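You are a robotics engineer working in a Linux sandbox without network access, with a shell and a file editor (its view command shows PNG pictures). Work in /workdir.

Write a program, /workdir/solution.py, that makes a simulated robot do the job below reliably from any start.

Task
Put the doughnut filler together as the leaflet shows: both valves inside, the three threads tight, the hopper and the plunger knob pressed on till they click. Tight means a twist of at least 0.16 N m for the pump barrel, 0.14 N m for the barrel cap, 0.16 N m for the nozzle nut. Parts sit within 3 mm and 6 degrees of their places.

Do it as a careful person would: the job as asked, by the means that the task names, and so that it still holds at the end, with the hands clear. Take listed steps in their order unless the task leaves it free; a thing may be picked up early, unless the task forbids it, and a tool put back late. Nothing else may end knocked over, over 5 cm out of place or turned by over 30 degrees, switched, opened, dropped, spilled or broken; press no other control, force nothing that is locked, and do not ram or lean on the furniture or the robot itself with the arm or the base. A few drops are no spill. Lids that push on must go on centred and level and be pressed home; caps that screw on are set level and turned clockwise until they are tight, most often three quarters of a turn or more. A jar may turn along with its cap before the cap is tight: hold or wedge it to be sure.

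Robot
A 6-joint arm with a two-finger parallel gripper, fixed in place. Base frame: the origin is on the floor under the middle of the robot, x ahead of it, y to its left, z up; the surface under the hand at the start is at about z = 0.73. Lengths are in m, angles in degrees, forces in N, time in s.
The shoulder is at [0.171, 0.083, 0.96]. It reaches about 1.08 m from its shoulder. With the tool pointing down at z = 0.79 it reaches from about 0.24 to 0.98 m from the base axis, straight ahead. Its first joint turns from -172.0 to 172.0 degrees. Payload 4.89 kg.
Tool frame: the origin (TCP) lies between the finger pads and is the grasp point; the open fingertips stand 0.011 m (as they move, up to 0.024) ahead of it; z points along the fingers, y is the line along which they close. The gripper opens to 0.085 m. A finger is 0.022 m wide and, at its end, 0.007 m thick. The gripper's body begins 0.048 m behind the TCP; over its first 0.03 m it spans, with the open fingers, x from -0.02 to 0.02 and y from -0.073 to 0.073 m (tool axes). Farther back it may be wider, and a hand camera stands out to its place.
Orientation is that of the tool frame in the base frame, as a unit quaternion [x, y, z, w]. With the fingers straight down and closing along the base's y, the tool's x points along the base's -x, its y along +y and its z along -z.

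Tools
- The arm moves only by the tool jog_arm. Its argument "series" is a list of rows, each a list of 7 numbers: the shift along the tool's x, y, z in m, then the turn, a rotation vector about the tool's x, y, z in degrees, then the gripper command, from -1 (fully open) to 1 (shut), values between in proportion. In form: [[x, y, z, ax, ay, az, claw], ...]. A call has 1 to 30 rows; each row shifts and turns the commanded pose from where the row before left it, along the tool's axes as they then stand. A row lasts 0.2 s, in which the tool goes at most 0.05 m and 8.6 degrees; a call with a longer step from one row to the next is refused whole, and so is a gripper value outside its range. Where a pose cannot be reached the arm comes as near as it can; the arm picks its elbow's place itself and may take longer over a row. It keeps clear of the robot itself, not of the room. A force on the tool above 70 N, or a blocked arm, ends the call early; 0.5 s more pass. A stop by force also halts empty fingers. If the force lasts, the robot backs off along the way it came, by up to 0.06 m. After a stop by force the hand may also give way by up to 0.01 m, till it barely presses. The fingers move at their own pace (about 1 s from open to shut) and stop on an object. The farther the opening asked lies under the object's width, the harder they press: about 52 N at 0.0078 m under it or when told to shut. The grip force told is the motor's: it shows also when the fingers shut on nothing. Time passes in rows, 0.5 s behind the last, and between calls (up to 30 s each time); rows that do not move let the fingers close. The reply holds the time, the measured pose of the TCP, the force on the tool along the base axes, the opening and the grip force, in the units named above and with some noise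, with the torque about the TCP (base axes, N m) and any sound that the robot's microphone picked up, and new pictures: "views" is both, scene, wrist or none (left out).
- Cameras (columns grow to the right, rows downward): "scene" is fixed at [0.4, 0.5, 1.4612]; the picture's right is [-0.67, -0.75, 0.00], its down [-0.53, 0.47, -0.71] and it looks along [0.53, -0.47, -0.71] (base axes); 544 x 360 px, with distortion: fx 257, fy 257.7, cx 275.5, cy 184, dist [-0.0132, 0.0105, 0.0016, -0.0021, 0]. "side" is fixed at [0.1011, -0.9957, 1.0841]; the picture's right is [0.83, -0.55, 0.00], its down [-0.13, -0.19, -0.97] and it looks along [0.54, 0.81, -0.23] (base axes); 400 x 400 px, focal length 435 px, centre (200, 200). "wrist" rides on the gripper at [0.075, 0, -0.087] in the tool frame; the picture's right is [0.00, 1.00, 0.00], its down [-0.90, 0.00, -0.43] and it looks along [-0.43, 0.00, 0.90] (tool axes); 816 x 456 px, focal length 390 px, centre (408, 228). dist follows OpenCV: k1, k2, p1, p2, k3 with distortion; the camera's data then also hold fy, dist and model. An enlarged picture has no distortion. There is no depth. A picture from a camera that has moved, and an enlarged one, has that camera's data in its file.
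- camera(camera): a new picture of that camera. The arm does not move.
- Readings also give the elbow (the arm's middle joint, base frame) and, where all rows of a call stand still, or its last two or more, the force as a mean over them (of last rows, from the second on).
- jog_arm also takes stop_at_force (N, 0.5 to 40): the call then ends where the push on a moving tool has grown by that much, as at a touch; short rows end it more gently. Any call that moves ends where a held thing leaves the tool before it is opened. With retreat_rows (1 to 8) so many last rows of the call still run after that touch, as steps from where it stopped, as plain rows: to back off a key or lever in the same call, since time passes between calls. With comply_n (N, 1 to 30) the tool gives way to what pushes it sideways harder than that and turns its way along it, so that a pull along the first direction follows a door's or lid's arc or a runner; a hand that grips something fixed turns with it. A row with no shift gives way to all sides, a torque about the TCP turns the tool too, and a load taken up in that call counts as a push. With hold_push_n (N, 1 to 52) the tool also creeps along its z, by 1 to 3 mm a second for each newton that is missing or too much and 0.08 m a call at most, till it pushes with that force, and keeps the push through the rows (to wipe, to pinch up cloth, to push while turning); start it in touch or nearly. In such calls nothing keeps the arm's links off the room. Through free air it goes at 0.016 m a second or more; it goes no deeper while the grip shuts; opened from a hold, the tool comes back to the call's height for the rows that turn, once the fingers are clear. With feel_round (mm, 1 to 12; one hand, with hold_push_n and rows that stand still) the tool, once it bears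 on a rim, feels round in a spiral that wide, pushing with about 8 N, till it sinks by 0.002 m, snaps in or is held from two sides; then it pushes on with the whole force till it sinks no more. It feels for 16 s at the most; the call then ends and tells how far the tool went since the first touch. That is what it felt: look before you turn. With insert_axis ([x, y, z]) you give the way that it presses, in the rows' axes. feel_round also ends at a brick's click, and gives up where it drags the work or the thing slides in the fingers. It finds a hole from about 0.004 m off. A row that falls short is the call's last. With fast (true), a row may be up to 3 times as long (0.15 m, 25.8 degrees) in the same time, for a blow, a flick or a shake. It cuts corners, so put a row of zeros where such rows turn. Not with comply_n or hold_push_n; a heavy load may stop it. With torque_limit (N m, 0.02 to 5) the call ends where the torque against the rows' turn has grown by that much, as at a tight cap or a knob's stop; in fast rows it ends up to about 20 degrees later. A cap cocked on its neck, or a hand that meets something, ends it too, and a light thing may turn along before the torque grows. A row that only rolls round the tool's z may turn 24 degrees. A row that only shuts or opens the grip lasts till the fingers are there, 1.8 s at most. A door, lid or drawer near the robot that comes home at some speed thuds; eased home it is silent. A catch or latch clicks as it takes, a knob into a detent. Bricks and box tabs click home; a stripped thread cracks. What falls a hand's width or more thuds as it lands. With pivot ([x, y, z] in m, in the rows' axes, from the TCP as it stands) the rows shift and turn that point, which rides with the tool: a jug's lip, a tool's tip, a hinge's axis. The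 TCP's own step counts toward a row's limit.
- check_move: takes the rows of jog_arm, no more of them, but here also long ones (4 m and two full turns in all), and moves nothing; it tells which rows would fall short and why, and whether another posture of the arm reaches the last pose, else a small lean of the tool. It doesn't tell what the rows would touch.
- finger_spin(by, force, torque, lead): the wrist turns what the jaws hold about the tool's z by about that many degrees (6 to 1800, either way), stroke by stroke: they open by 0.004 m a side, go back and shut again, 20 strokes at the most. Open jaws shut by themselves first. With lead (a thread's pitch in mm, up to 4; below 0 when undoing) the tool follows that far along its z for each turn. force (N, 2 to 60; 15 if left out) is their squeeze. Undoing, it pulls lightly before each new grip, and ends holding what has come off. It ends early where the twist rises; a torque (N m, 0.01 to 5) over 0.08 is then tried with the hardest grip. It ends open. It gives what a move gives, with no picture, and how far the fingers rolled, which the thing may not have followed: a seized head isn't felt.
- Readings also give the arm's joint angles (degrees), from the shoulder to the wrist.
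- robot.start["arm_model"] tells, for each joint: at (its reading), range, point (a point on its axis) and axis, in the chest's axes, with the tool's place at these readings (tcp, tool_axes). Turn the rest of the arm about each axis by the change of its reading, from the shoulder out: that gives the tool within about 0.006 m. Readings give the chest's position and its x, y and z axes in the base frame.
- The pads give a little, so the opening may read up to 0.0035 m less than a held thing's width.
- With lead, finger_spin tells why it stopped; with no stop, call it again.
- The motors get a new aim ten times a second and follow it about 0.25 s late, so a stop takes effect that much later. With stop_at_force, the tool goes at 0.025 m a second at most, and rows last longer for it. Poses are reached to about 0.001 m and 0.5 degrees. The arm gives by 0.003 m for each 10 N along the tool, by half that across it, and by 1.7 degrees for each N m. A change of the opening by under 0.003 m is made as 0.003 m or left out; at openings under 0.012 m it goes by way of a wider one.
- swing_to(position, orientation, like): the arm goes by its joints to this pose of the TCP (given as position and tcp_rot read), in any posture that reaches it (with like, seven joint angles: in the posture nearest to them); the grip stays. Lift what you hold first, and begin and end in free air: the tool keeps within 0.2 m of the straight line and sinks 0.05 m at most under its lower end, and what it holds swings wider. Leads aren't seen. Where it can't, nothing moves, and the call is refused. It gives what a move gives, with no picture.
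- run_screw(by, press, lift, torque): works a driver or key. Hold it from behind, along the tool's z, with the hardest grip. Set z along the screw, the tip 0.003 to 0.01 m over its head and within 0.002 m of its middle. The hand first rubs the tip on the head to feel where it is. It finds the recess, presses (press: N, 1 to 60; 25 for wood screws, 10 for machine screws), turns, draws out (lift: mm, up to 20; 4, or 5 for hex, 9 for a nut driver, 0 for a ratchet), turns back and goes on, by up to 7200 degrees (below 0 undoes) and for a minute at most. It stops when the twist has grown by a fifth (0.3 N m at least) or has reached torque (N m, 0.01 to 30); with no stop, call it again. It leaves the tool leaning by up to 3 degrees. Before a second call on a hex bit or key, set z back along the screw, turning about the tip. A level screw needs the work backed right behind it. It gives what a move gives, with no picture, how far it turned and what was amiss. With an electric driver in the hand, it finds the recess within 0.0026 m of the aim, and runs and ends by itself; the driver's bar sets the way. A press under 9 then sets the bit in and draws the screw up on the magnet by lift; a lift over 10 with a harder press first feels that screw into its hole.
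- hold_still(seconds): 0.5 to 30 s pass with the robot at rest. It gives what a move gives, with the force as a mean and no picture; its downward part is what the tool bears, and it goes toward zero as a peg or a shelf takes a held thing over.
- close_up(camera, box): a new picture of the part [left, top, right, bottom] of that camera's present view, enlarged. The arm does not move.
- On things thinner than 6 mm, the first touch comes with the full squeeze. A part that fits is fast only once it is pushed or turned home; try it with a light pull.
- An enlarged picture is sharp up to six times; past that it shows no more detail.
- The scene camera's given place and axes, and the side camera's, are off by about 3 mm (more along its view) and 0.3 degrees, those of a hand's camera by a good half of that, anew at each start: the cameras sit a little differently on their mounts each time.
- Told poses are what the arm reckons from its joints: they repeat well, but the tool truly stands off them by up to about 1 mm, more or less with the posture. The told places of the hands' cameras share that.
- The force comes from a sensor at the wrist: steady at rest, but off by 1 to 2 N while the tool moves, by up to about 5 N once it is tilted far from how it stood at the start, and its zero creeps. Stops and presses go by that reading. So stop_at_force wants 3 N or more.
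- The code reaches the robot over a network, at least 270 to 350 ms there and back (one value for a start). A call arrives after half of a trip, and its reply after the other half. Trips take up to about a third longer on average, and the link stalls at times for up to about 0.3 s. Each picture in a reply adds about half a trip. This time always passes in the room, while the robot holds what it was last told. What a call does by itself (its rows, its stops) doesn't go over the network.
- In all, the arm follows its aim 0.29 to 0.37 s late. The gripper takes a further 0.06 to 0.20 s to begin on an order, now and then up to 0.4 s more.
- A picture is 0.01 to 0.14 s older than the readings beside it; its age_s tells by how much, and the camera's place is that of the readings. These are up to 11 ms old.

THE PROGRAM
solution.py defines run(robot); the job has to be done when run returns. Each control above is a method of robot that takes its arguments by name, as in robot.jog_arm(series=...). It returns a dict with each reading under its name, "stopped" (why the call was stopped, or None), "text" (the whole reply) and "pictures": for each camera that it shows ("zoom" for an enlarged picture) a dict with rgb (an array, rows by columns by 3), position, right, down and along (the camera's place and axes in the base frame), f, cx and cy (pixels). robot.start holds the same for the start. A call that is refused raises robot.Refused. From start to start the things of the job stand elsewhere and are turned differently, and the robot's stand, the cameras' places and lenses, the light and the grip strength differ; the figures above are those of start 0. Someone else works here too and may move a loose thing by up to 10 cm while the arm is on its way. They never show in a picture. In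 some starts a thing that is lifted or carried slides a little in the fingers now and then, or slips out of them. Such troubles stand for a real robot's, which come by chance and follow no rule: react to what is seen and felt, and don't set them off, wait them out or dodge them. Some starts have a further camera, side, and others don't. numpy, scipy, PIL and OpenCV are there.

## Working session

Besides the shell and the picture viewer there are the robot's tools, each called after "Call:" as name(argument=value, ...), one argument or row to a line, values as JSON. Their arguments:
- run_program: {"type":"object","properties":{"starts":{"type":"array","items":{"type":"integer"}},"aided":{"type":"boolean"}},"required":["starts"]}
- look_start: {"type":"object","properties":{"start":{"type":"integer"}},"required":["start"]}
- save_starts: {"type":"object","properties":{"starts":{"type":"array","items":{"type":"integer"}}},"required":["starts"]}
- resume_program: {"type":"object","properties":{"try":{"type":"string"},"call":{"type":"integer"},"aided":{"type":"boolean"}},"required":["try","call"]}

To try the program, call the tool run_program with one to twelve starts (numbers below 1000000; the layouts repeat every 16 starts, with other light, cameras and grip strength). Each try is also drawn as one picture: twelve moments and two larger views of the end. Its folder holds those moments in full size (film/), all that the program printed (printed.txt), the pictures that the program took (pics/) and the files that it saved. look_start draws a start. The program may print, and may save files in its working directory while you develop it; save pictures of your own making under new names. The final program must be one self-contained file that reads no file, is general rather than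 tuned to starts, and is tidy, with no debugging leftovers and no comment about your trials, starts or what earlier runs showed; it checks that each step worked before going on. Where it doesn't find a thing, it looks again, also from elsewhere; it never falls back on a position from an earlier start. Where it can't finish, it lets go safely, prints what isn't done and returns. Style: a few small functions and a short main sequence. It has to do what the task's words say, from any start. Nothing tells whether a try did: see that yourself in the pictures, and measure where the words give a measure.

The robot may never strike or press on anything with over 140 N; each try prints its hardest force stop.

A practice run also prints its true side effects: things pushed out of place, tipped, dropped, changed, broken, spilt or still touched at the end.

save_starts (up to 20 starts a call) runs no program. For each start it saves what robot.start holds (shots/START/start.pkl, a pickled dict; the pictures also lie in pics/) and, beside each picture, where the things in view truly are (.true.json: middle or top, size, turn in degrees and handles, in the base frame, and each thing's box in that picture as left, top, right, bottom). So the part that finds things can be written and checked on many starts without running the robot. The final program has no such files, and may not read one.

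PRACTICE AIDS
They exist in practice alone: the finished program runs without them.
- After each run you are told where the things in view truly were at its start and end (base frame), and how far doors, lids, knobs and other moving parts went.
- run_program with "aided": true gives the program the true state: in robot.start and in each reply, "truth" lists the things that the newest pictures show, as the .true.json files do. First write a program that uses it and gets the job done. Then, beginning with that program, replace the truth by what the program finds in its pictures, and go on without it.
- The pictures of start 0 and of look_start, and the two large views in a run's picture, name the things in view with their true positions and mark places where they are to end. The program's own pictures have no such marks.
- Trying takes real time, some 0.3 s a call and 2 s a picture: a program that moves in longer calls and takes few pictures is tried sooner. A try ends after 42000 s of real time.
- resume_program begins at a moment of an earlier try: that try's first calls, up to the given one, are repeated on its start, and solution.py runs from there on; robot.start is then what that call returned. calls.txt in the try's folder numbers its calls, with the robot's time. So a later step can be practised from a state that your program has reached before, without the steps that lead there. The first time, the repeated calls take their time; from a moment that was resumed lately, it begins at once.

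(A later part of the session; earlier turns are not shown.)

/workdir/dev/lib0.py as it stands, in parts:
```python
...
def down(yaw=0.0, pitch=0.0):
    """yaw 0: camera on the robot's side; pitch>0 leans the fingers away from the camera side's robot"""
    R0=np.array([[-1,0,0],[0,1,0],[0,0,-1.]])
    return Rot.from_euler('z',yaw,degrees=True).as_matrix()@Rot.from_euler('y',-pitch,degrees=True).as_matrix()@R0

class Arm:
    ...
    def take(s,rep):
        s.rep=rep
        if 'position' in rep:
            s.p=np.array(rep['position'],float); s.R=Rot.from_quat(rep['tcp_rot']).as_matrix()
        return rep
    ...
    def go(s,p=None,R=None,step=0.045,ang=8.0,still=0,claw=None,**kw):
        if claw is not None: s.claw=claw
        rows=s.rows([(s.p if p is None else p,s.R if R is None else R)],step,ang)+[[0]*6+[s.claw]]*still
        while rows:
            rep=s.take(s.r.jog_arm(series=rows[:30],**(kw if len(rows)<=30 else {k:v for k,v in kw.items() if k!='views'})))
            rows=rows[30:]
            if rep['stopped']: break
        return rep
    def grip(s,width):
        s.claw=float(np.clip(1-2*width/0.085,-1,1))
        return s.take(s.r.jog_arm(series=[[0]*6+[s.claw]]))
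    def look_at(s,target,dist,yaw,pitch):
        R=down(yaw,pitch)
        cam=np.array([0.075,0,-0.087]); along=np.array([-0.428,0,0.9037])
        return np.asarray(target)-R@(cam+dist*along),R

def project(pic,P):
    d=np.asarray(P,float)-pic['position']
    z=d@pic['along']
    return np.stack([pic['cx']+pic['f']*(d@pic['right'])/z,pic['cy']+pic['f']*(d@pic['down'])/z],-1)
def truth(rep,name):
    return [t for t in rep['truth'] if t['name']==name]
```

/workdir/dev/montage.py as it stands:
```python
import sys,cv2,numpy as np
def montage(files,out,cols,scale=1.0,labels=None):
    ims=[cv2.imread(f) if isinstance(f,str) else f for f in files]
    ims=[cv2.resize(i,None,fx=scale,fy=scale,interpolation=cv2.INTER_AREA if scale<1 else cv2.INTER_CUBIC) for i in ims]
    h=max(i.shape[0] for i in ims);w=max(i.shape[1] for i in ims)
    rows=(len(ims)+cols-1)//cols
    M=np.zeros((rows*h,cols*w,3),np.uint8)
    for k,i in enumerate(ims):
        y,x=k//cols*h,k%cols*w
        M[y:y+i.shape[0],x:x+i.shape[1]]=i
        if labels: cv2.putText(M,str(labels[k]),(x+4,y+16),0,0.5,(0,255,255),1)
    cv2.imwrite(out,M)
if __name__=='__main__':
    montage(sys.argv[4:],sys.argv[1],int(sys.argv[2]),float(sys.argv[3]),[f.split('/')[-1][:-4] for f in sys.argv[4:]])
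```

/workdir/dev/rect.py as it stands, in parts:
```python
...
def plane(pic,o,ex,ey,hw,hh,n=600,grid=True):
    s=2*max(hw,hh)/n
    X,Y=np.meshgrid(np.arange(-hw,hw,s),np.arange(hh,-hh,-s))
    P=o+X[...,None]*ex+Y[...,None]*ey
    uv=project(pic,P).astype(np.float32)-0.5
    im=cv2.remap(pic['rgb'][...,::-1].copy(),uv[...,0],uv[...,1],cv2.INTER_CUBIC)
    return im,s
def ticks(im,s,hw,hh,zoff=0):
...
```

View /workdir/tmp/a.png

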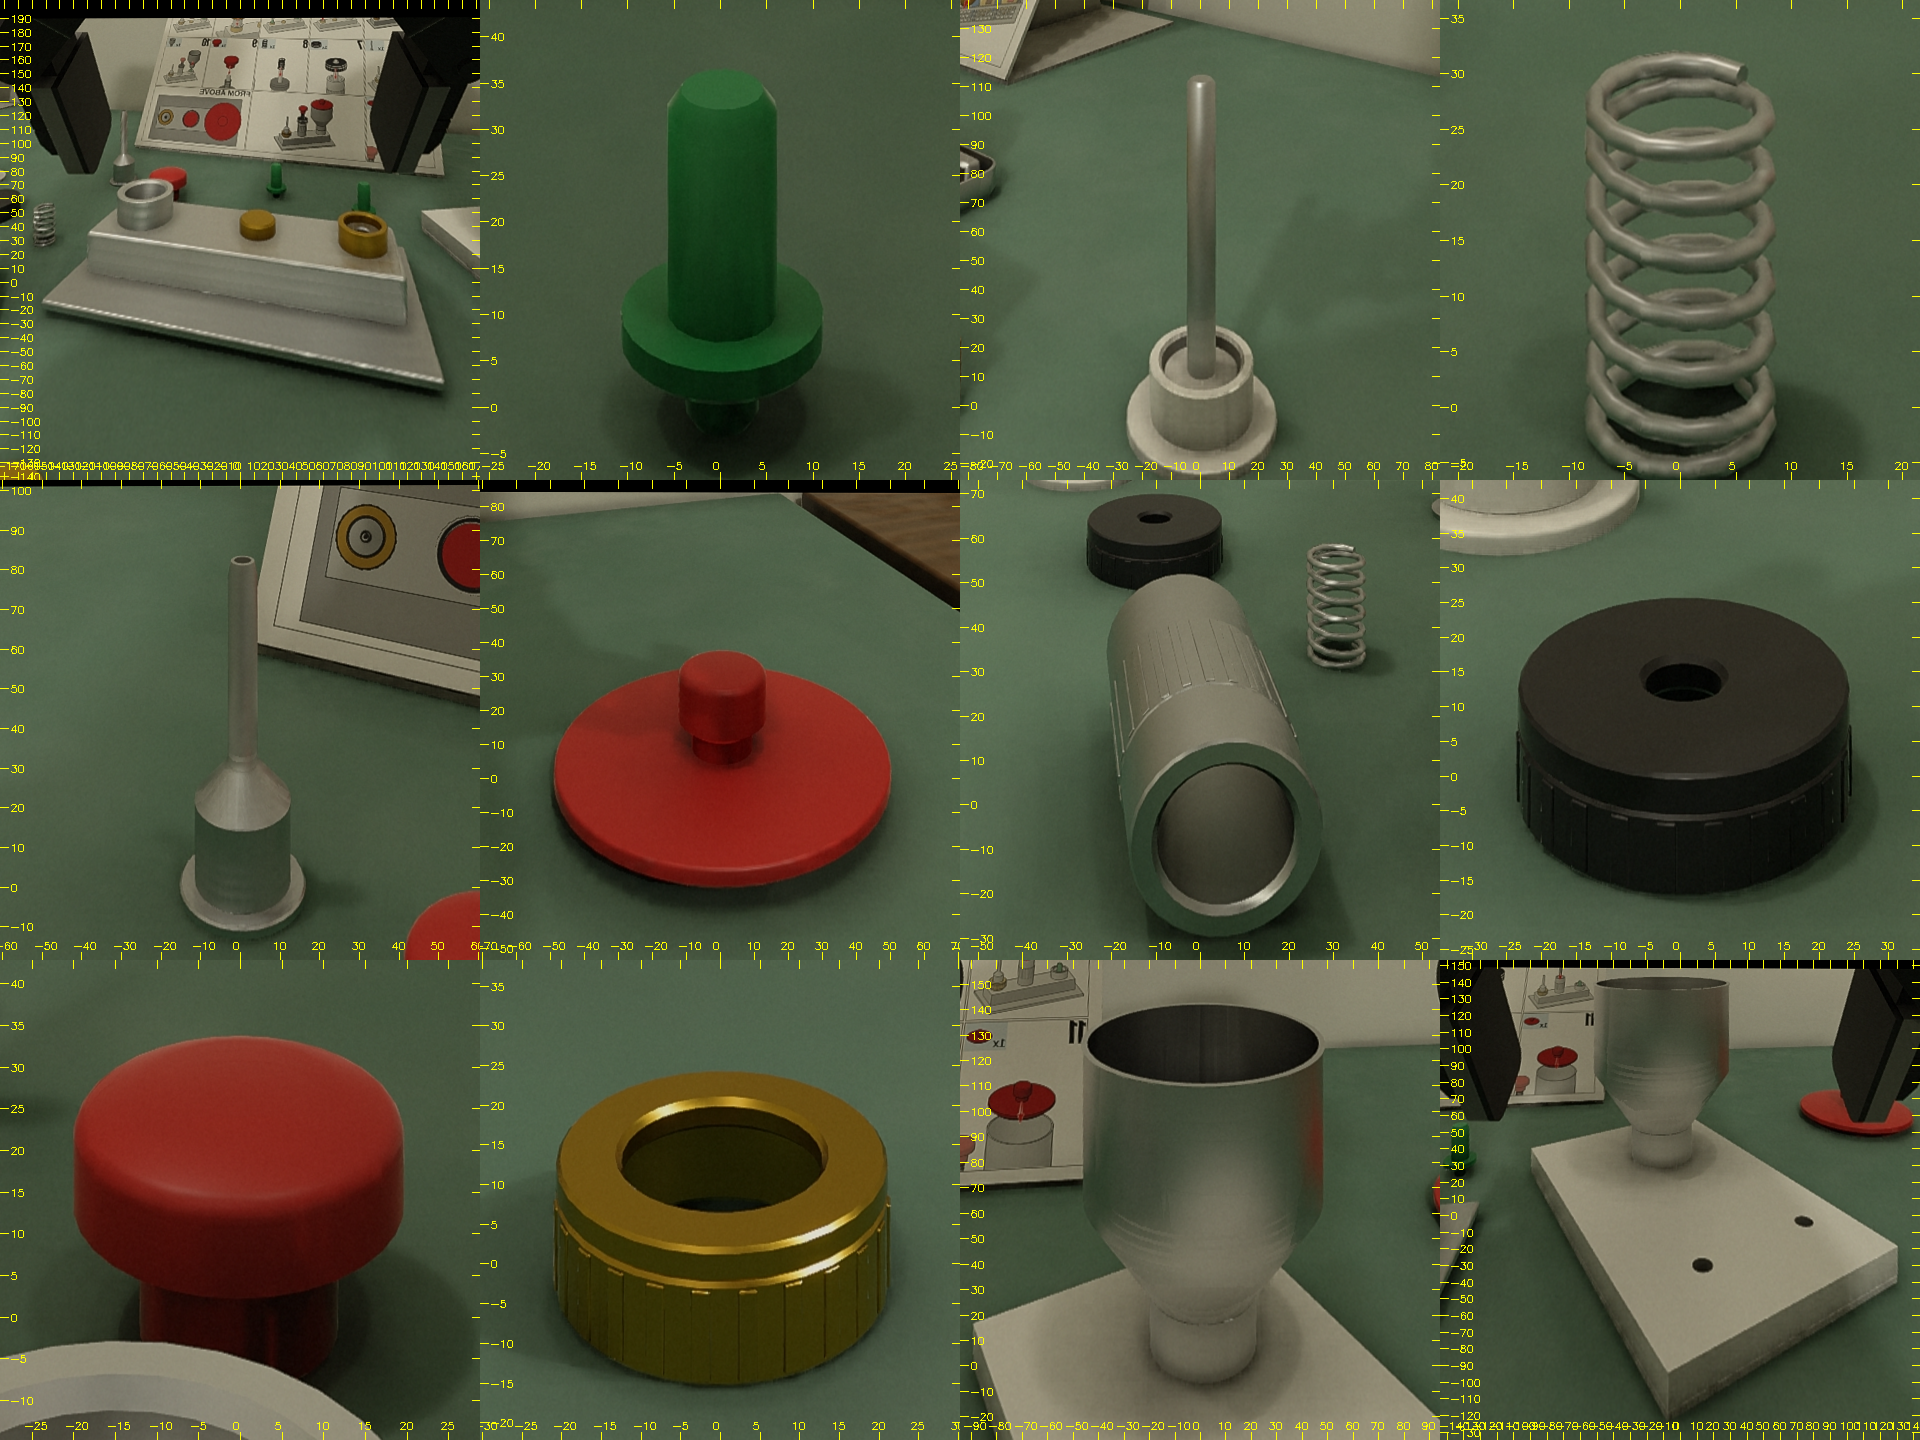

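View /workdir/tmp/b.png

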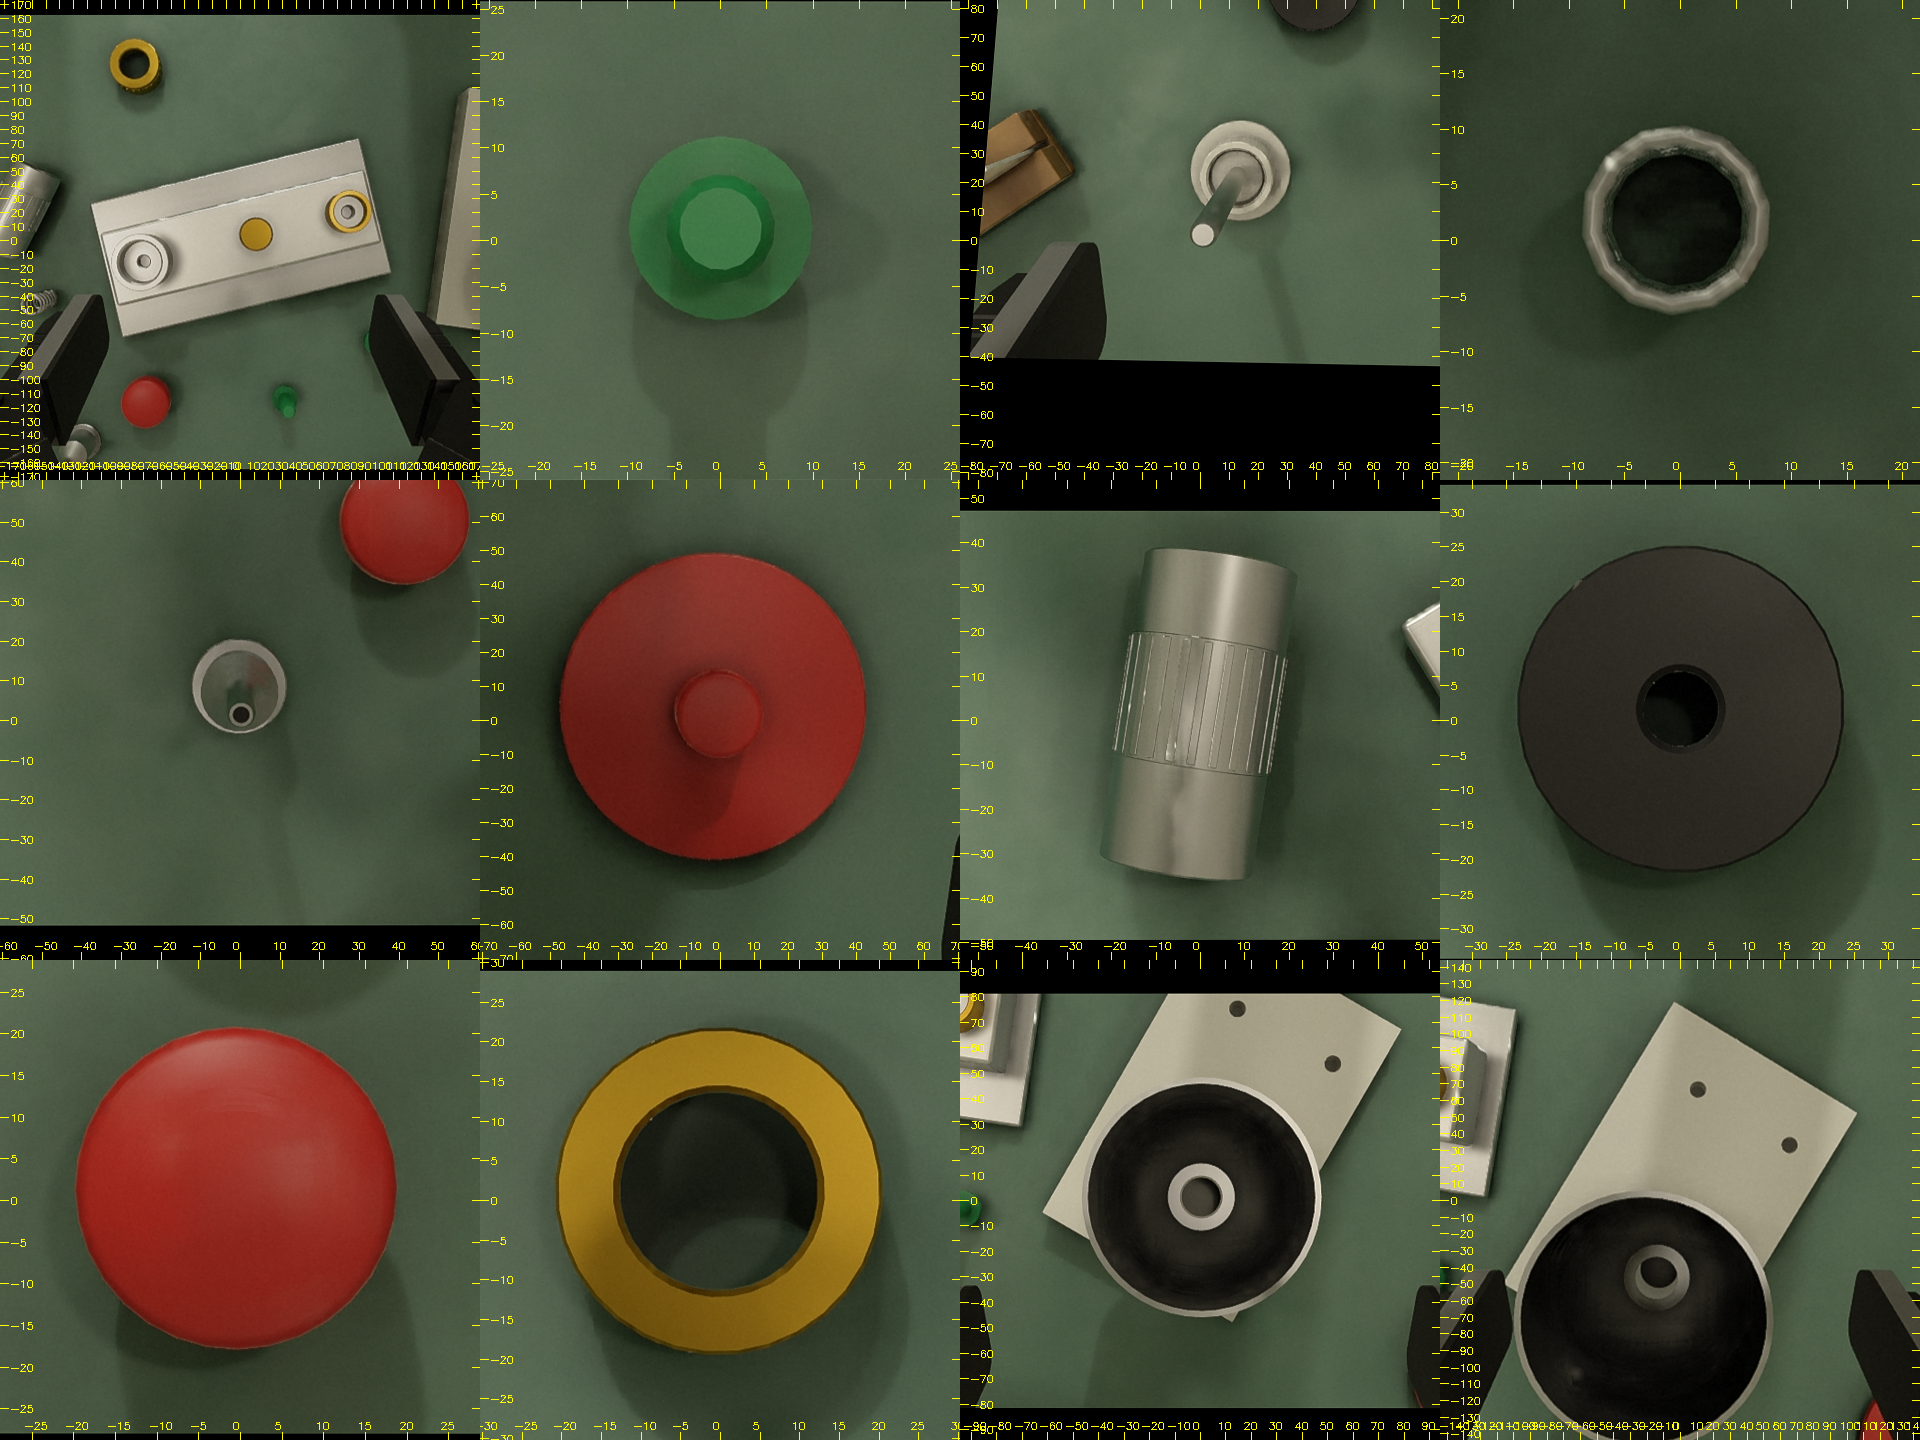

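```bash
cd /workdir; cat > dev/e3.py <<'E'
import pickle
def zoom(a,c,size):
    cam=a.p+a.R@np.array([0.075,0,-0.087]); d=a.R.T@(np.asarray(c)-cam)
    z=d@[-0.428,0,0.9037]; u=408+389.8*d[1]/z; v=228+389.8*(d@[-0.9037,0,-0.428])/z
    h=min(228,max(38,389.8*size/z)); w=h*816/456
    u=np.clip(u,w,816-w); v=np.clip(v,h,456-h)
    return a.r.close_up(camera='wrist',box=[u-w,v-h,u+w,v+h])['pictures']['zoom']
def show(tag,rep): print(tag,rep['time'],rep['position'],rep['force'],rep['opening'],rep['finger_force'],rep['stopped'])
def run(robot):
    a=Arm(robot)
    B=truth(robot.start,'filler base')[0]; c=np.array(B['centre']); ex=Rot.from_euler('z',B['yaw'],degrees=True).apply([1,0,0])
    out=[]
    for yaw in (0,90,170,-90):
        a.go([c[0],c[1],0.93],down(yaw))
        out.append(('base',zoom(a,c,0.08)))
    for s in (-0.078,0.01,0.08):
        t=c+ex*s; t[2]=0.785
        for yaw,pitch in ((0,-20),(0,0),(0,35),(90,20)):
            p,R=a.look_at(t,0.2,yaw,pitch)
            a.go([a.p[0],a.p[1],0.9]); a.go([p[0],p[1],0.9],R); a.go(p,R)
            out.append(('port%g'%s,zoom(a,t,0.028)))
    a.go([a.p[0],a.p[1],0.93]); a.go([0.4,-0.4,0.93],down(0))
    for k in range(4):
        show('corr',a.go([0.4,-0.4,0.93],down(0)))
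    for k in range(3):
        show('zero',a.take(robot.jog_arm(series=[[0,0,0,0,0,0,-1]])))
    for k in range(3):
        show('0.3mm',a.take(robot.jog_arm(series=[[0,0.0003,0,0,0,0,-1]])))
    for w in (0.07,0.055,0.04,0.025,0.015,0.008,0):
        show(w,a.grip(w))
    a.go([0.4,-0.4,0.765])
    show('touch',a.go([0.4,-0.4,0.74],step=0.001,stop_at_force=4)); print(a.rep['text'])
    for k in range(3):
        show('zero',a.take(robot.jog_arm(series=[[0,0,0,0,0,0,1]]*2)))
    for k in range(3):
        show('up',a.take(robot.jog_arm(series=[[0,0,-0.0005,0,0,0,1]]+[[0,0,0,0,0,0,1]]*3)))
    for w in (0.042,0.085):
        a.go([0.4,-0.4,0.77]); a.grip(w)
        show('touch',a.go([0.4,-0.4,0.73],step=0.0015,stop_at_force=4))
    a.go([0.4,-0.4,0.95])
    P=np.array(truth(robot.start,'piston')[0]['centre'])
    a.go([P[0],P[1],0.95]); a.grip(0.042); a.go([P[0],P[1],0.83])
    show('palm',a.go([P[0],P[1],0.77],step=0.002,stop_at_force=4))
    a.go([P[0],P[1],0.95])
    side=robot.start['pictures']['side']; print({k:v for k,v in side.items() if k!='rgb'})
    yaw0=np.degrees(np.arctan2(side['along'][1],side['along'][0]))
    q=np.array([0.45,-0.45,0.9])
    for yaw,w in ((yaw0,0.085),(yaw0,0.042),(yaw0,0.012),(yaw0-90,0.042)):
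        a.go(q,down(yaw)); a.grip(w)
        u,v=project(side,q+[0,0,0.12]); h=110
        out.append(('hand',(a.p,a.R,w,robot.close_up(camera='side',box=[max(0,u-h),max(0,v-h),min(400,u+h),min(400,v+h)])['pictures']['zoom'])))
    pickle.dump(out,open('base.pkl','wb'))
E
cat dev/lib0.py dev/e3.py > solution.py; python3 - <<'E'
import pickle,sys,numpy as np
sys.path.insert(0,'dev')
from lib0 import *
for i in range(16):
    s=pickle.load(open(f'shots/{i}/start.pkl','rb'))['pictures']['side']
    print(i,s['position'],s['along'],s['f'],s['rgb'].shape,project(s,[0.45,-0.45,1.02]).round())
E
```

```text
0 [ 0.1011 -0.9957  1.0841] [ 0.5384  0.8096 -0.2339] 434.9 (400, 400, 3) [192. 140.]
1 [0.0665 0.6987 1.0663] [ 0.4726 -0.8519 -0.2256] 407.8 (400, 400, 3) [277. 122.]
2 [-0.0136 -1.0513  1.1087] [ 0.6076  0.7579 -0.2374] 408.7 (400, 400, 3) [192. 149.]
3 [-0.0491  0.6495  1.0661] [ 0.6905 -0.6843 -0.2345] 421.2 (400, 400, 3) [363. 116.]
4 [-0.0929 -0.3778  1.2519] [ 0.6474  0.6371 -0.4184] 318.7 (400, 400, 3) [542. 255.]
5 [-0.0805 -1.1406  1.1973] [ 0.556   0.784  -0.2759] 549.5 (400, 400, 3) [221. 157.]
6 [0.0719 0.9402 1.2818] [ 0.5993 -0.6749 -0.4306] 392.1 (400, 400, 3) [397. 102.]
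7 [0.0631 1.115  1.0889] [ 0.4776 -0.834  -0.2764] 523.0 (400, 400, 3) [353.  74.]
8 [ 0.0178 -1.3976  1.2297] [ 0.4233  0.8546 -0.3007] 549.5 (400, 400, 3) [183. 141.]
9 [-0.1047 -0.9017  1.1354] [ 0.6521  0.6885 -0.3174] 369.8 (400, 400, 3) [248. 140.]
10 [0.1026 0.7027 1.2165] [ 0.347  -0.8514 -0.3933] 526.6 (400, 400, 3) [251.  70.]
11 [ 0.1654 -1.0323  1.216 ] [ 0.3507  0.8318 -0.4303] 325.2 (400, 400, 3) [218. 151.]
12 [ 0.4277 -1.0339  1.1233] [ 0.1973  0.9292 -0.3126] 318.6 (400, 400, 3) [145. 155.]
13 [ 0.0401 -0.8339  1.2657] [ 0.5311  0.7064 -0.4678] 398.3 (400, 400, 3) [264. 173.]
14 [0.3475 0.7028 1.245 ] [ 0.3574 -0.814  -0.458 ] 399.3 (400, 400, 3) [337.  88.]
15 [ 0.804  -0.6091  1.2152] [-0.1589  0.9082 -0.3872] 379.1 (400, 400, 3) [-241.  331.]
```

```bash
cd /workdir; sed -i 's/\[0.4,-0.4,/[0.38,-0.33,/g' dev/e3.py; cat dev/lib0.py dev/e3.py > solution.py
```

```text
(no output)
```

Call:
run_program(
  starts=[5],
  aided=true,
)

```text
start 5: the program ran to its end; ended at 176 s after 107 calls; force stops 0; side effects: none; picture: runs/005_start5/film.png
truly, at the start (base frame, m): filler base middle [0.578, -0.185, 0.76], turned -90.0 degrees; valve middle [0.401, -0.106, 0.748], turned 109.0 degrees; valve middle [0.762, 0.111, 0.748], turned -167.0 degrees; piston middle [0.636, -0.45, 0.791], turned -69.0 degrees; return spring middle [0.545, -0.369, 0.745], turned 165.0 degrees; filling nozzle middle [0.721, -0.44, 0.772], turned -171.0 degrees; hopper lid middle [0.73, 0.29, 0.747], turned -71.0 degrees; pump barrel middle [0.453, -0.191, 0.749], turned 135.0 degrees; barrel cap middle [0.48, -0.419, 0.738], turned -150.0 degrees; plunger knob middle [0.56, -0.473, 0.744], turned 102.0 degrees; nozzle nut middle [0.663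, -0.353, 0.738], turned -61.0 degrees; hopper middle [0.704, -0.168, 0.77], turned -2.0 degrees; leaflet middle [0.867, -0.185, 0.863], turned -90.0 degrees; piston holder middle [0.636, -0.45, 0.741], turned -69.0 degrees; draining board middle [0.598, 0.04, 0.739], turned -90.0 degrees
truly, at the end (base frame, m): filler base middle [0.578, -0.185, 0.76], turned -90.0 degrees; valve middle [0.401, -0.106, 0.748], turned 109.0 degrees; valve middle [0.762, 0.111, 0.748], turned -167.0 degrees; piston middle [0.636, -0.45, 0.791], turned -69.0 degrees; return spring middle [0.545, -0.369, 0.745], turned 165.0 degrees; filling nozzle middle [0.721, -0.44, 0.772], turned -171.0 degrees; hopper lid middle [0.73, 0.29, 0.747], turned -71.0 degrees; pump barrel middle [0.453, -0.191, 0.749], turned 135.0 degrees; barrel cap middle [0.48, -0.419, 0.738], turned -150.0 degrees; plunger knob middle [0.56, -0.473, 0.744], turned 102.0 degrees; nozzle nut middle [0.663, -0.353, 0.738], turned -61.0 degrees; hopper middle [0.704, -0.168, 0.77], turned -2.0 degrees; order ticket middle [0.548, -0.618, 0.769], turned -90.0 degrees; piston holder middle [0.636, -0.45, 0.741], turned -69.0 degrees; ticket holder middle [0.548, -0.618, 0.742], turned -90.0 degrees; sealed chocolate doughnut middle [0.521, -0.731, 0.77], turned -90.0 degrees
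0.0 None
0.055 103.4 [0.3798, -0.3296, 0.9301] [0.1, -0.1, 0.1] 0.0552 0.0 None
0.04 104.9 [0.3798, -0.3296, 0.9301] [0.3, 0.1, -0.3] 0.0403 0.1 None
0.025 106.6 [0.3798, -0.3296, 0.9301] [0.0, 0.0, -0.5] 0.0252 0.2 None
0.015 108.3 [0.3798, -0.3296, 0.9301] [-0.3, -0.1, -0.3] 0.0151 0.1 None
0.008 109.7 [0.3798, -0.3296, 0.9301] [0.0, 0.0, -0.3] 0.0088 0.1 None
0 111.4 [0.3798, -0.3296, 0.9301] [0.0, 0.0, -0.2] 0.0 47.8 None
touch 116.9 [0.3797, -0.3292, 0.7538] [-0.2, -0.3, 1.0] 0.0 48.3 stopped in row 14: the force on the tool changed by as much as was asked; the commanded pose now lies on the row's line, as far along as the tool got
time: 116.9
position: [0.3797, -0.3292, 0.7538]
tcp_rot: [0.0, 1.0, -0.002, 0.003]
force: [-0.2, -0.3, 1.0]
ft_torque: [0.07, -0.04, 0.0]
opening: 0.0
finger_force: 48.3
joint angles: [-62.9, 23.5, 0.0, 131.1, 155.0, 89.8, -62.9]
elbow: [0.1441, -0.148, 1.3497]
joints allow a turn about the tool's z of: [230.0, -110.0]
chest position: [-0.0001, 0.0001, 0.96]
chest axes: [[1.0, 0.0, 0.0], [0.0, 1.0, 0.0], [0.0, 0.0, 1.0]]
stopped in row 14: the force on the tool changed by as much as was asked; the commanded pose now lies on the row's line, as far along as the tool got
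zero 118.4 [0.3797, -0.3292, 0.7538] [-0.2, -0.4, 0.6] 0.0 48.0 None
zero 119.8 [0.3797, -0.3292, 0.7538] [0.2, -0.5, 0.6] 0.0 48.2 None
zero 121.3 [0.3797, -0.3292, 0.7538] [-0.4, -0.5, 1.0] 0.0 48.1 None
up 123.2 [0.3797, -0.3292, 0.7538] [-0.1, -0.6, 0.9] 0.0 47.8 None
up 125.1 [0.3797, -0.3294, 0.7546] [0.1, 0.1, 0.5] 0.0 47.9 None
up 127.0 [0.3797, -0.3294, 0.7546] [0.0, 0.1, 0.2] 0.0 48.3 None
touch 134.0 [0.3802, -0.3301, 0.7521] [0.1, 0.6, 1.3] 0.042 0.1 stopped in row 15: the force on the tool changed by as much as was asked; the commanded pose now lies on the row's line, as far along as the tool got
touch 142.4 [0.3796, -0.3307, 0.7409] [-0.2, 0.4, 0.2] 0.0853 0.2 stopped in row 22: the force on the tool changed by as much as was asked; the commanded pose now lies on the row's line, as far along as the tool got
palm 155.5 [0.636, -0.45, 0.8004] [0.1, 0.0, 0.1] 0.042 0.1 stopped in row 19: the force on the tool changed by as much as was asked; the commanded pose now lies on the row's line, as far along as the tool got
{'position': array([-0.0805, -1.1406,  1.1973]), 'right': array([ 0.8157, -0.5785,  0.    ]), 'down': array([-0.1596, -0.225 , -0.9612]), 'along': array([ 0.556 ,  0.784 , -0.2759]), 'f': 549.5, 'cx': 200.0, 'cy': 200.0, 'age_s': 0.104}
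```

```bash
cd /workdir; head -12 runs/005_start5/printed.txt; python3 - <<'E'
import sys,pickle; sys.path.insert(0,'dev')
from rect import *
out=pickle.load(open('runs/005_start5/base.pkl','rb'))
ims=[]
for n,d in out:
    if n!='hand': continue
    p,R,w,pic=d
    ex=R[:,1] if abs(R[:,1]@pic['right'])>0.7 else R[:,0]
    print(np.round(R.T@ex,2))
    im,s=plane(pic,p+[0,0,0.11],ex,np.array([0,0,1.]),0.11,0.15,750); ticks(im,s,0.11,0.15,0.11); ims.append(cv2.convertScaleAbs(im,alpha=1.6,beta=10))
montage([ims[i] for i in (0,1,3)],'tmp/a.png',3)
ims=[d['rgb'][::-1,:,::-1][:,180:636].copy() for n,d in out if n.startswith('port')]
montage([ims[i] for i in (0,2,4,6,8,10)],'tmp/b.png',3,0.9)
E
```

```text
corr 88.5 [0.3799, -0.3309, 0.9299] [0.4, 0.4, 0.3] 0.0853 0.1 None
corr 89.8 [0.3803, -0.3294, 0.93] [0.1, 0.2, 0.3] 0.0853 0.0 None
corr 91.0 [0.3798, -0.3295, 0.9298] [0.3, 0.5, 0.4] 0.0853 0.0 None
corr 92.3 [0.3801, -0.3305, 0.93] [0.5, -0.4, -0.4] 0.0853 0.1 None
zero 93.5 [0.3801, -0.3305, 0.93] [0.0, 0.0, -0.5] 0.0853 0.0 None
zero 94.8 [0.3801, -0.3305, 0.93] [0.4, 0.0, -0.4] 0.0853 0.1 None
zero 96.1 [0.3801, -0.3305, 0.93] [-0.2, -0.2, 0.0] 0.0853 0.1 None
0.3mm 97.3 [0.3801, -0.3305, 0.93] [0.3, 0.1, -0.4] 0.0853 0.0 None
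0.3mm 98.6 [0.3798, -0.3296, 0.9302] [0.4, -0.1, -0.5] 0.0853 0.1 None
0.3mm 99.9 [0.3798, -0.3296, 0.9301] [0.4, 0.2, -0.2] 0.0853 0.1 None
0.07 101.5 [0.3798, -0.3296, 0.9301] [0.0, 0.0, -0.2] 0.0703 0.0 None
0.055 103.4 [0.3798, -0.3296, 0.9301] [0.1, -0.1, 0.1] 0.0552 0.0 None
[-0.  1. -0.]
[0. 1. 0.]
[-0.  1. -0.]
[ 1.  0. -0.]
```

View /workdir/tmp/a.png

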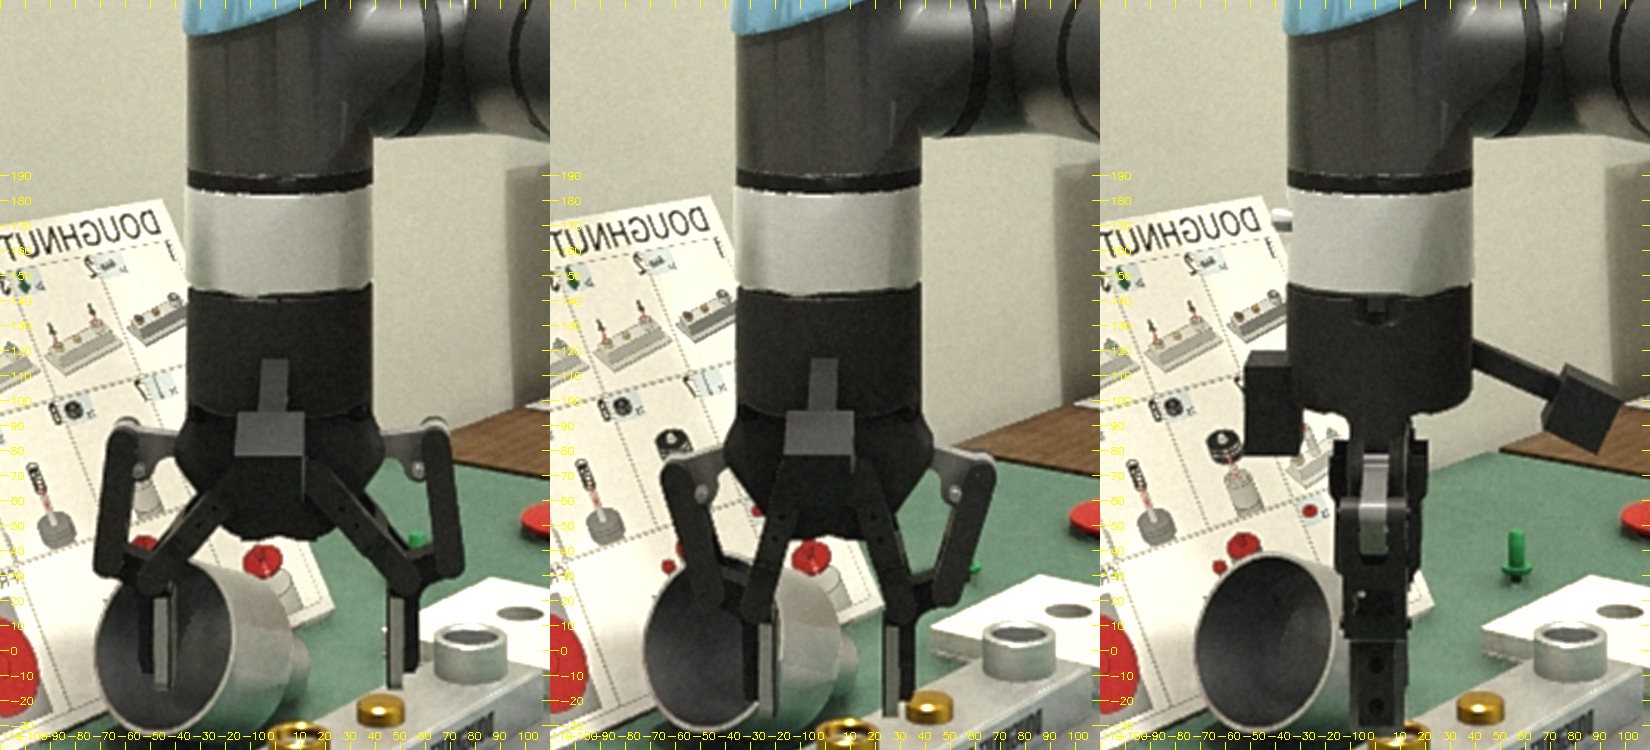

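View /workdir/tmp/b.png

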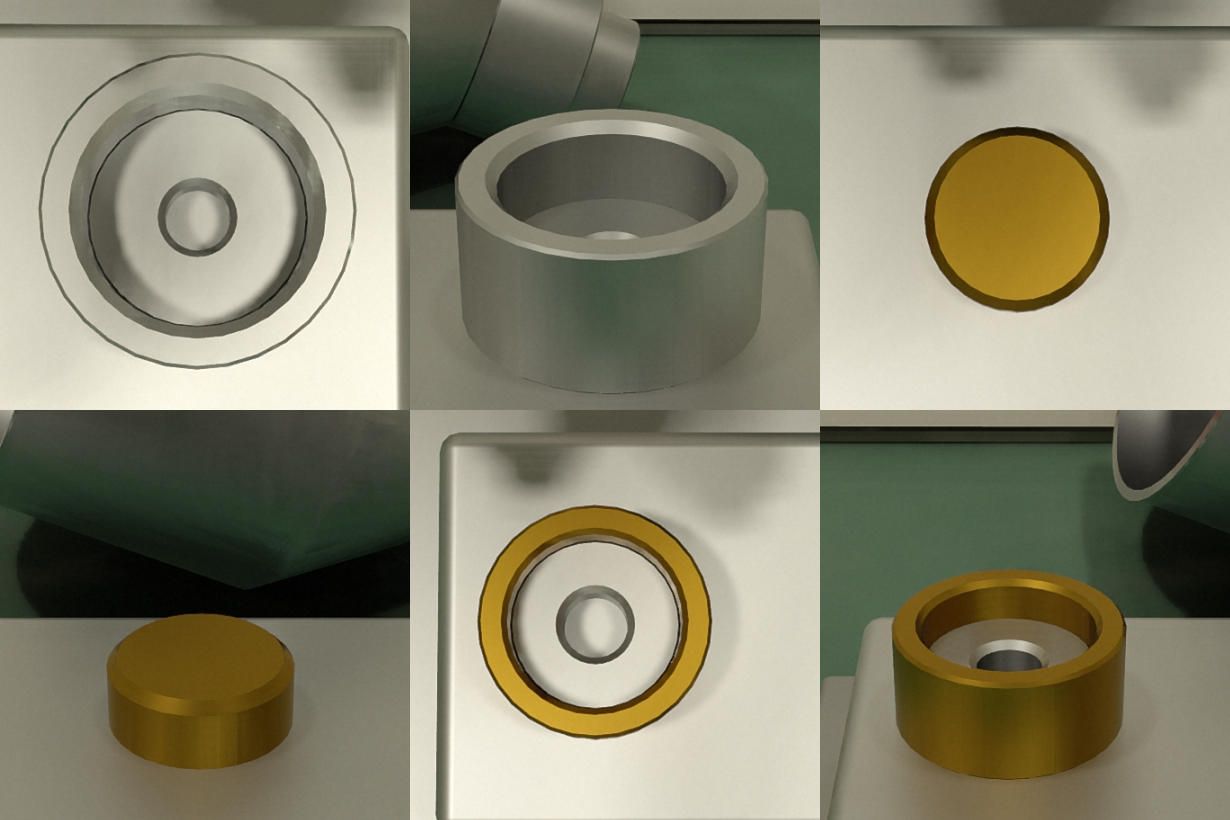

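```bash
cd /workdir
cat > dev/geo.py <<'E'
import numpy as np,cv2,pickle,sys
from scipy.optimize import least_squares
from scipy.spatial.transform import Rotation as Rot
from scipy.ndimage import map_coordinates
class V:
    def __init__(s,pic,blur=1.0):
        s.rgb=pic['rgb']; s.pos=np.array(pic['position']); R=np.array([pic['right'],pic['down'],pic['along']]).T
        s.R=Rot.from_matrix(R).as_matrix(); s.f=pic['f']; s.c=np.array([pic['cx'],pic['cy']])-0.5
        s.im=cv2.GaussianBlur(np.sqrt(s.rgb.astype(np.float32)+4),(0,0),blur)
    def cam(s,e): return s.pos+s.R@e[:3]*1e-3, s.R@Rot.from_rotvec(e[3:]*1e-3).as_matrix()
    def proj(s,P,e):
        p,R=s.cam(e); d=(P-p)@R
        return s.c+s.f*d[...,:2]/d[...,2:]
def curves(out,foot,R,cam,phis=None):
    """out: (n,2) m. returns pts, tangents"""
    c=R.T@(cam-foot); rho=np.hypot(*c[:2]); pc=np.arctan2(c[1],c[0])
    P=[];T=[]
    ph=np.linspace(0,2*np.pi,48,endpoint=False)+0.03
    for r,z in out:
        P.append(np.c_[r*np.cos(ph),r*np.sin(ph),0*ph+z]); T.append(np.c_[-np.sin(ph),np.cos(ph),0*ph]*(r>1e-5))
    t=np.linspace(0.1,0.9,8)
    for (r0,z0),(r1,z1) in zip(out[:-1],out[1:]):
        nr,nz=z1-z0,r0-r1
        k=(r0*nr-nz*(c[2]-z0))/(nr*rho+1e-15); ok=abs(k)<1 and abs(nr)>0.002
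        for sg in (-1,1):
            a=pc+sg*np.arccos(np.clip(k,-1,1)); r=r0+(r1-r0)*t
            P.append(np.c_[r*np.cos(a),r*np.sin(a),z0+(z1-z0)*t]); d=np.array([(r1-r0)*np.cos(a),(r1-r0)*np.sin(a),z1-z0]); T.append(np.tile(d/(np.linalg.norm(d)+1e-12)*ok,(8,1)))
    return np.vstack(P)@R.T+foot,np.vstack(T)@R.T
def hidden(out,foot,R,P,cam):
    S=1e4; z0=out[:,1].min()-0.002
    m=np.zeros((int((out[:,1].max()-z0)*S)+20,int(out[:,0].max()*S)+20),np.uint8)
    cv2.fillPoly(m,[np.int32((out-[0,z0])*S)],1); m=cv2.erode(m,np.ones((3,3)))
    d=cam-P; d/=np.linalg.norm(d,axis=1)[:,None]
    Q=(P[:,None]+d[:,None]*np.geomspace(0.0004,0.15,90)[None,:,None]-foot)@R
    r=np.hypot(Q[...,0],Q[...,1])
    return map_coordinates(m,[(Q[...,2]-z0)*S,r*S],order=0).any(1)
def fit(model,x0,sig,views,reaches=(2,1.2,0.7,0.4,0.4),show=None):
    """model(x)->(list of (outline,foot,R), e)"""
    x=np.array(x0,float); x0=x.copy()
    for reach in reaches:
        B,e=model(x); D=[]
        for v in views:
            cam=v.cam(e)[0]
            cs=[curves(*b,cam) for b in B]; P=np.vstack([c[0] for c in cs]); T=np.vstack([c[1] for c in cs])
            ok=np.linalg.norm(T,axis=1)>0.5
            uv=v.proj(P,e); ok&=(uv>5).all(1)&(uv<np.array(v.rgb.shape[1::-1])-5).all(1)
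            for b in B: ok[ok]&=~hidden(*b,P[ok],cam)
            if ok.sum()<5: continue
            uv=uv[ok]; t=v.proj(P[ok]+T[ok]*1e-4,e)-uv; t/=np.linalg.norm(t,axis=1)[:,None]; n=t[:,::-1]*[1,-1]
            px=v.f*1e-3/np.linalg.norm(P[ok]-cam,axis=1).mean()
            K=max(3,2.0*reach*px); s=np.linspace(-K,K,81); q=(uv[:,None]+n[:,None]*s[None,:,None]).astype(np.float32)
            I=cv2.remap(v.im,q[...,0],q[...,1],cv2.INTER_CUBIC); g=np.linalg.norm(np.gradient(I,axis=1),axis=2)/(s[1]-s[0])
            pk=(g>=np.roll(g,1,1))&(g>np.roll(g,-1,1)); pk[:,[0,-1]]=False
            sc=pk*np.minimum(g,0.3)*np.exp(-0.5*(s/(K/2))**2); j=sc.argmax(1); w=np.clip(g[np.arange(len(j)),j]/0.15-0.3,0,1)*(sc.max(1)>0)
            D.append((v,ok,uv+n*s[j,None],n,w/px))
        def res(x):
            B,e=model(x); o=[]
            for v,ok,q,n,w in D:
                cam=v.cam(e)[0]; P=np.vstack([curves(*b,cam)[0] for b in B])[ok]
                r=((v.proj(P,e)-q)*n).sum(1)*w/(reach*0.4)
                o.append(np.sign(r)*np.sqrt(np.log1p(r*r)))
            return np.concatenate(o+[(x-x0)/sig])
        x=least_squares(res,x,diff_step=None,x_scale=sig,max_nfev=8).x
    ims=[]
    if show:
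        B,e=model(x)
        for v,ok,q,n,w in D:
            P=np.vstack([curves(*b,v.cam(e)[0])[0] for b in B])[ok]; im=v.rgb[...,::-1].copy()
            for u in v.proj(P,e): cv2.circle(im,(int(round(u[0])),int(round(u[1]))),1,(255,0,255),-1)
            ims.append(im[::-1,180:636].copy())
    return x,ims
E
cat > dev/g1.py <<'E'
import sys; sys.path.insert(0,'dev')
from geo import *; from montage import montage
out=pickle.load(open('runs/005_start5/base.pkl','rb'))
views=[V(d) for n,d in out if n!='hand']
names='x y yaw sh sn top hR hch hT hr hc hF vr vc bR bc bT nR nch nT nr nc nF'.split()
x0=[578,-185,-90,-88,68,43,20.5,0.6,61,15,1.5,49,4.5,1,12.5,1.2,52,15.7,0.6,57,12,0.8,51]
def port(R,ch,T,r,c,F,vr,vc,top): return np.array([(0,top-8),(R,top-8),(R,top),(R,T-ch),(R-ch,T),(r+c,T),(r,T-c),(r,F),(vr+vc,F),(vr,F-vc),(vr,top-7),(0,top-7)])*1e-3
def model(x):
    p=dict(zip(names,x)); g=lambda s:[p[k] for k in s.split()]
    ex=np.array([np.cos(np.radians(p['yaw'])),np.sin(np.radians(p['yaw'])),0]); o=np.array([p['x'],p['y'],730])*1e-3; I=np.eye(3)
    H=port(*g('hR hch hT hr hc hF vr vc top')); N=port(*g('nR nch nT nr nc nF vr vc top'))
    Bo=np.array([(0,p['top']),(p['bR'],p['top']),(p['bR'],p['bT']-p['bc']),(p['bR']-p['bc'],p['bT']),(0,p['bT'])])*1e-3
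    H[1]=H[2];N[1]=N[2];H[0,1]=H[-1,1];N[0,1]=N[-1,1]
    return [(H,o+ex*p['sh']*1e-3,I),(Bo,o,I),(N,o+ex*p['sn']*1e-3,I)],x[-6:]
x0[1]=-195
x=np.r_[x0,np.zeros(6)]; sig=np.r_[[5,5,2,5,5,3],np.ones(17)*0.3,[2,2,2,3,3,3]]; sig[[8,11,16,19,22]]=2
x,ims=fit(model,x,sig,views,(4,3,2,1.2),True)
print(dict(zip(names,x.round(2).tolist())),x[-6:].round(2))
sig[6:-6]=2
x,ims=fit(model,x,sig,views,(0.8,0.5,0.3,0.2),True)
print(dict(zip(names,x.round(2).tolist())),x[-6:].round(2))
montage([ims[i] for i in (4,5,6,9,10,12,13,14)],'tmp/a.png',4,0.9)
E
time python3 dev/g1.py
```

```text
{'x': 577.87, 'y': -195.75, 'yaw': -89.65, 'sh': -88.17, 'sn': 68.45, 'top': 38.93, 'hR': 20.9, 'hch': 0.12, 'hT': 60.75, 'hr': 15.48, 'hc': 1.61, 'hF': 48.59, 'vr': 5.44, 'vc': 0.21, 'bR': 12.34, 'bc': 0.44, 'bT': 49.63, 'nR': 15.05, 'nch': 0.78, 'nT': 54.35, 'nr': 13.03, 'nc': 0.28, 'nF': 50.66} [ 0.62 -0.18 -1.35 -1.65 -2.54 -3.14]
{'x': 577.87, 'y': -195.78, 'yaw': -89.59, 'sh': -88.12, 'sn': 68.4, 'top': 38.88, 'hR': 20.86, 'hch': 0.1, 'hT': 60.68, 'hr': 15.54, 'hc': 1.58, 'hF': 48.5, 'vr': 5.56, 'vc': 0.12, 'bR': 12.31, 'bc': 0.42, 'bT': 49.51, 'nR': 15.08, 'nch': 0.81, 'nT': 54.05, 'nr': 13.15, 'nc': 0.18, 'nF': 50.26} [ 0.4  -0.5  -1.18 -2.76 -1.59 -3.69]
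real	1m3.826s
user	1m9.530s
sys	0m0.239s
```

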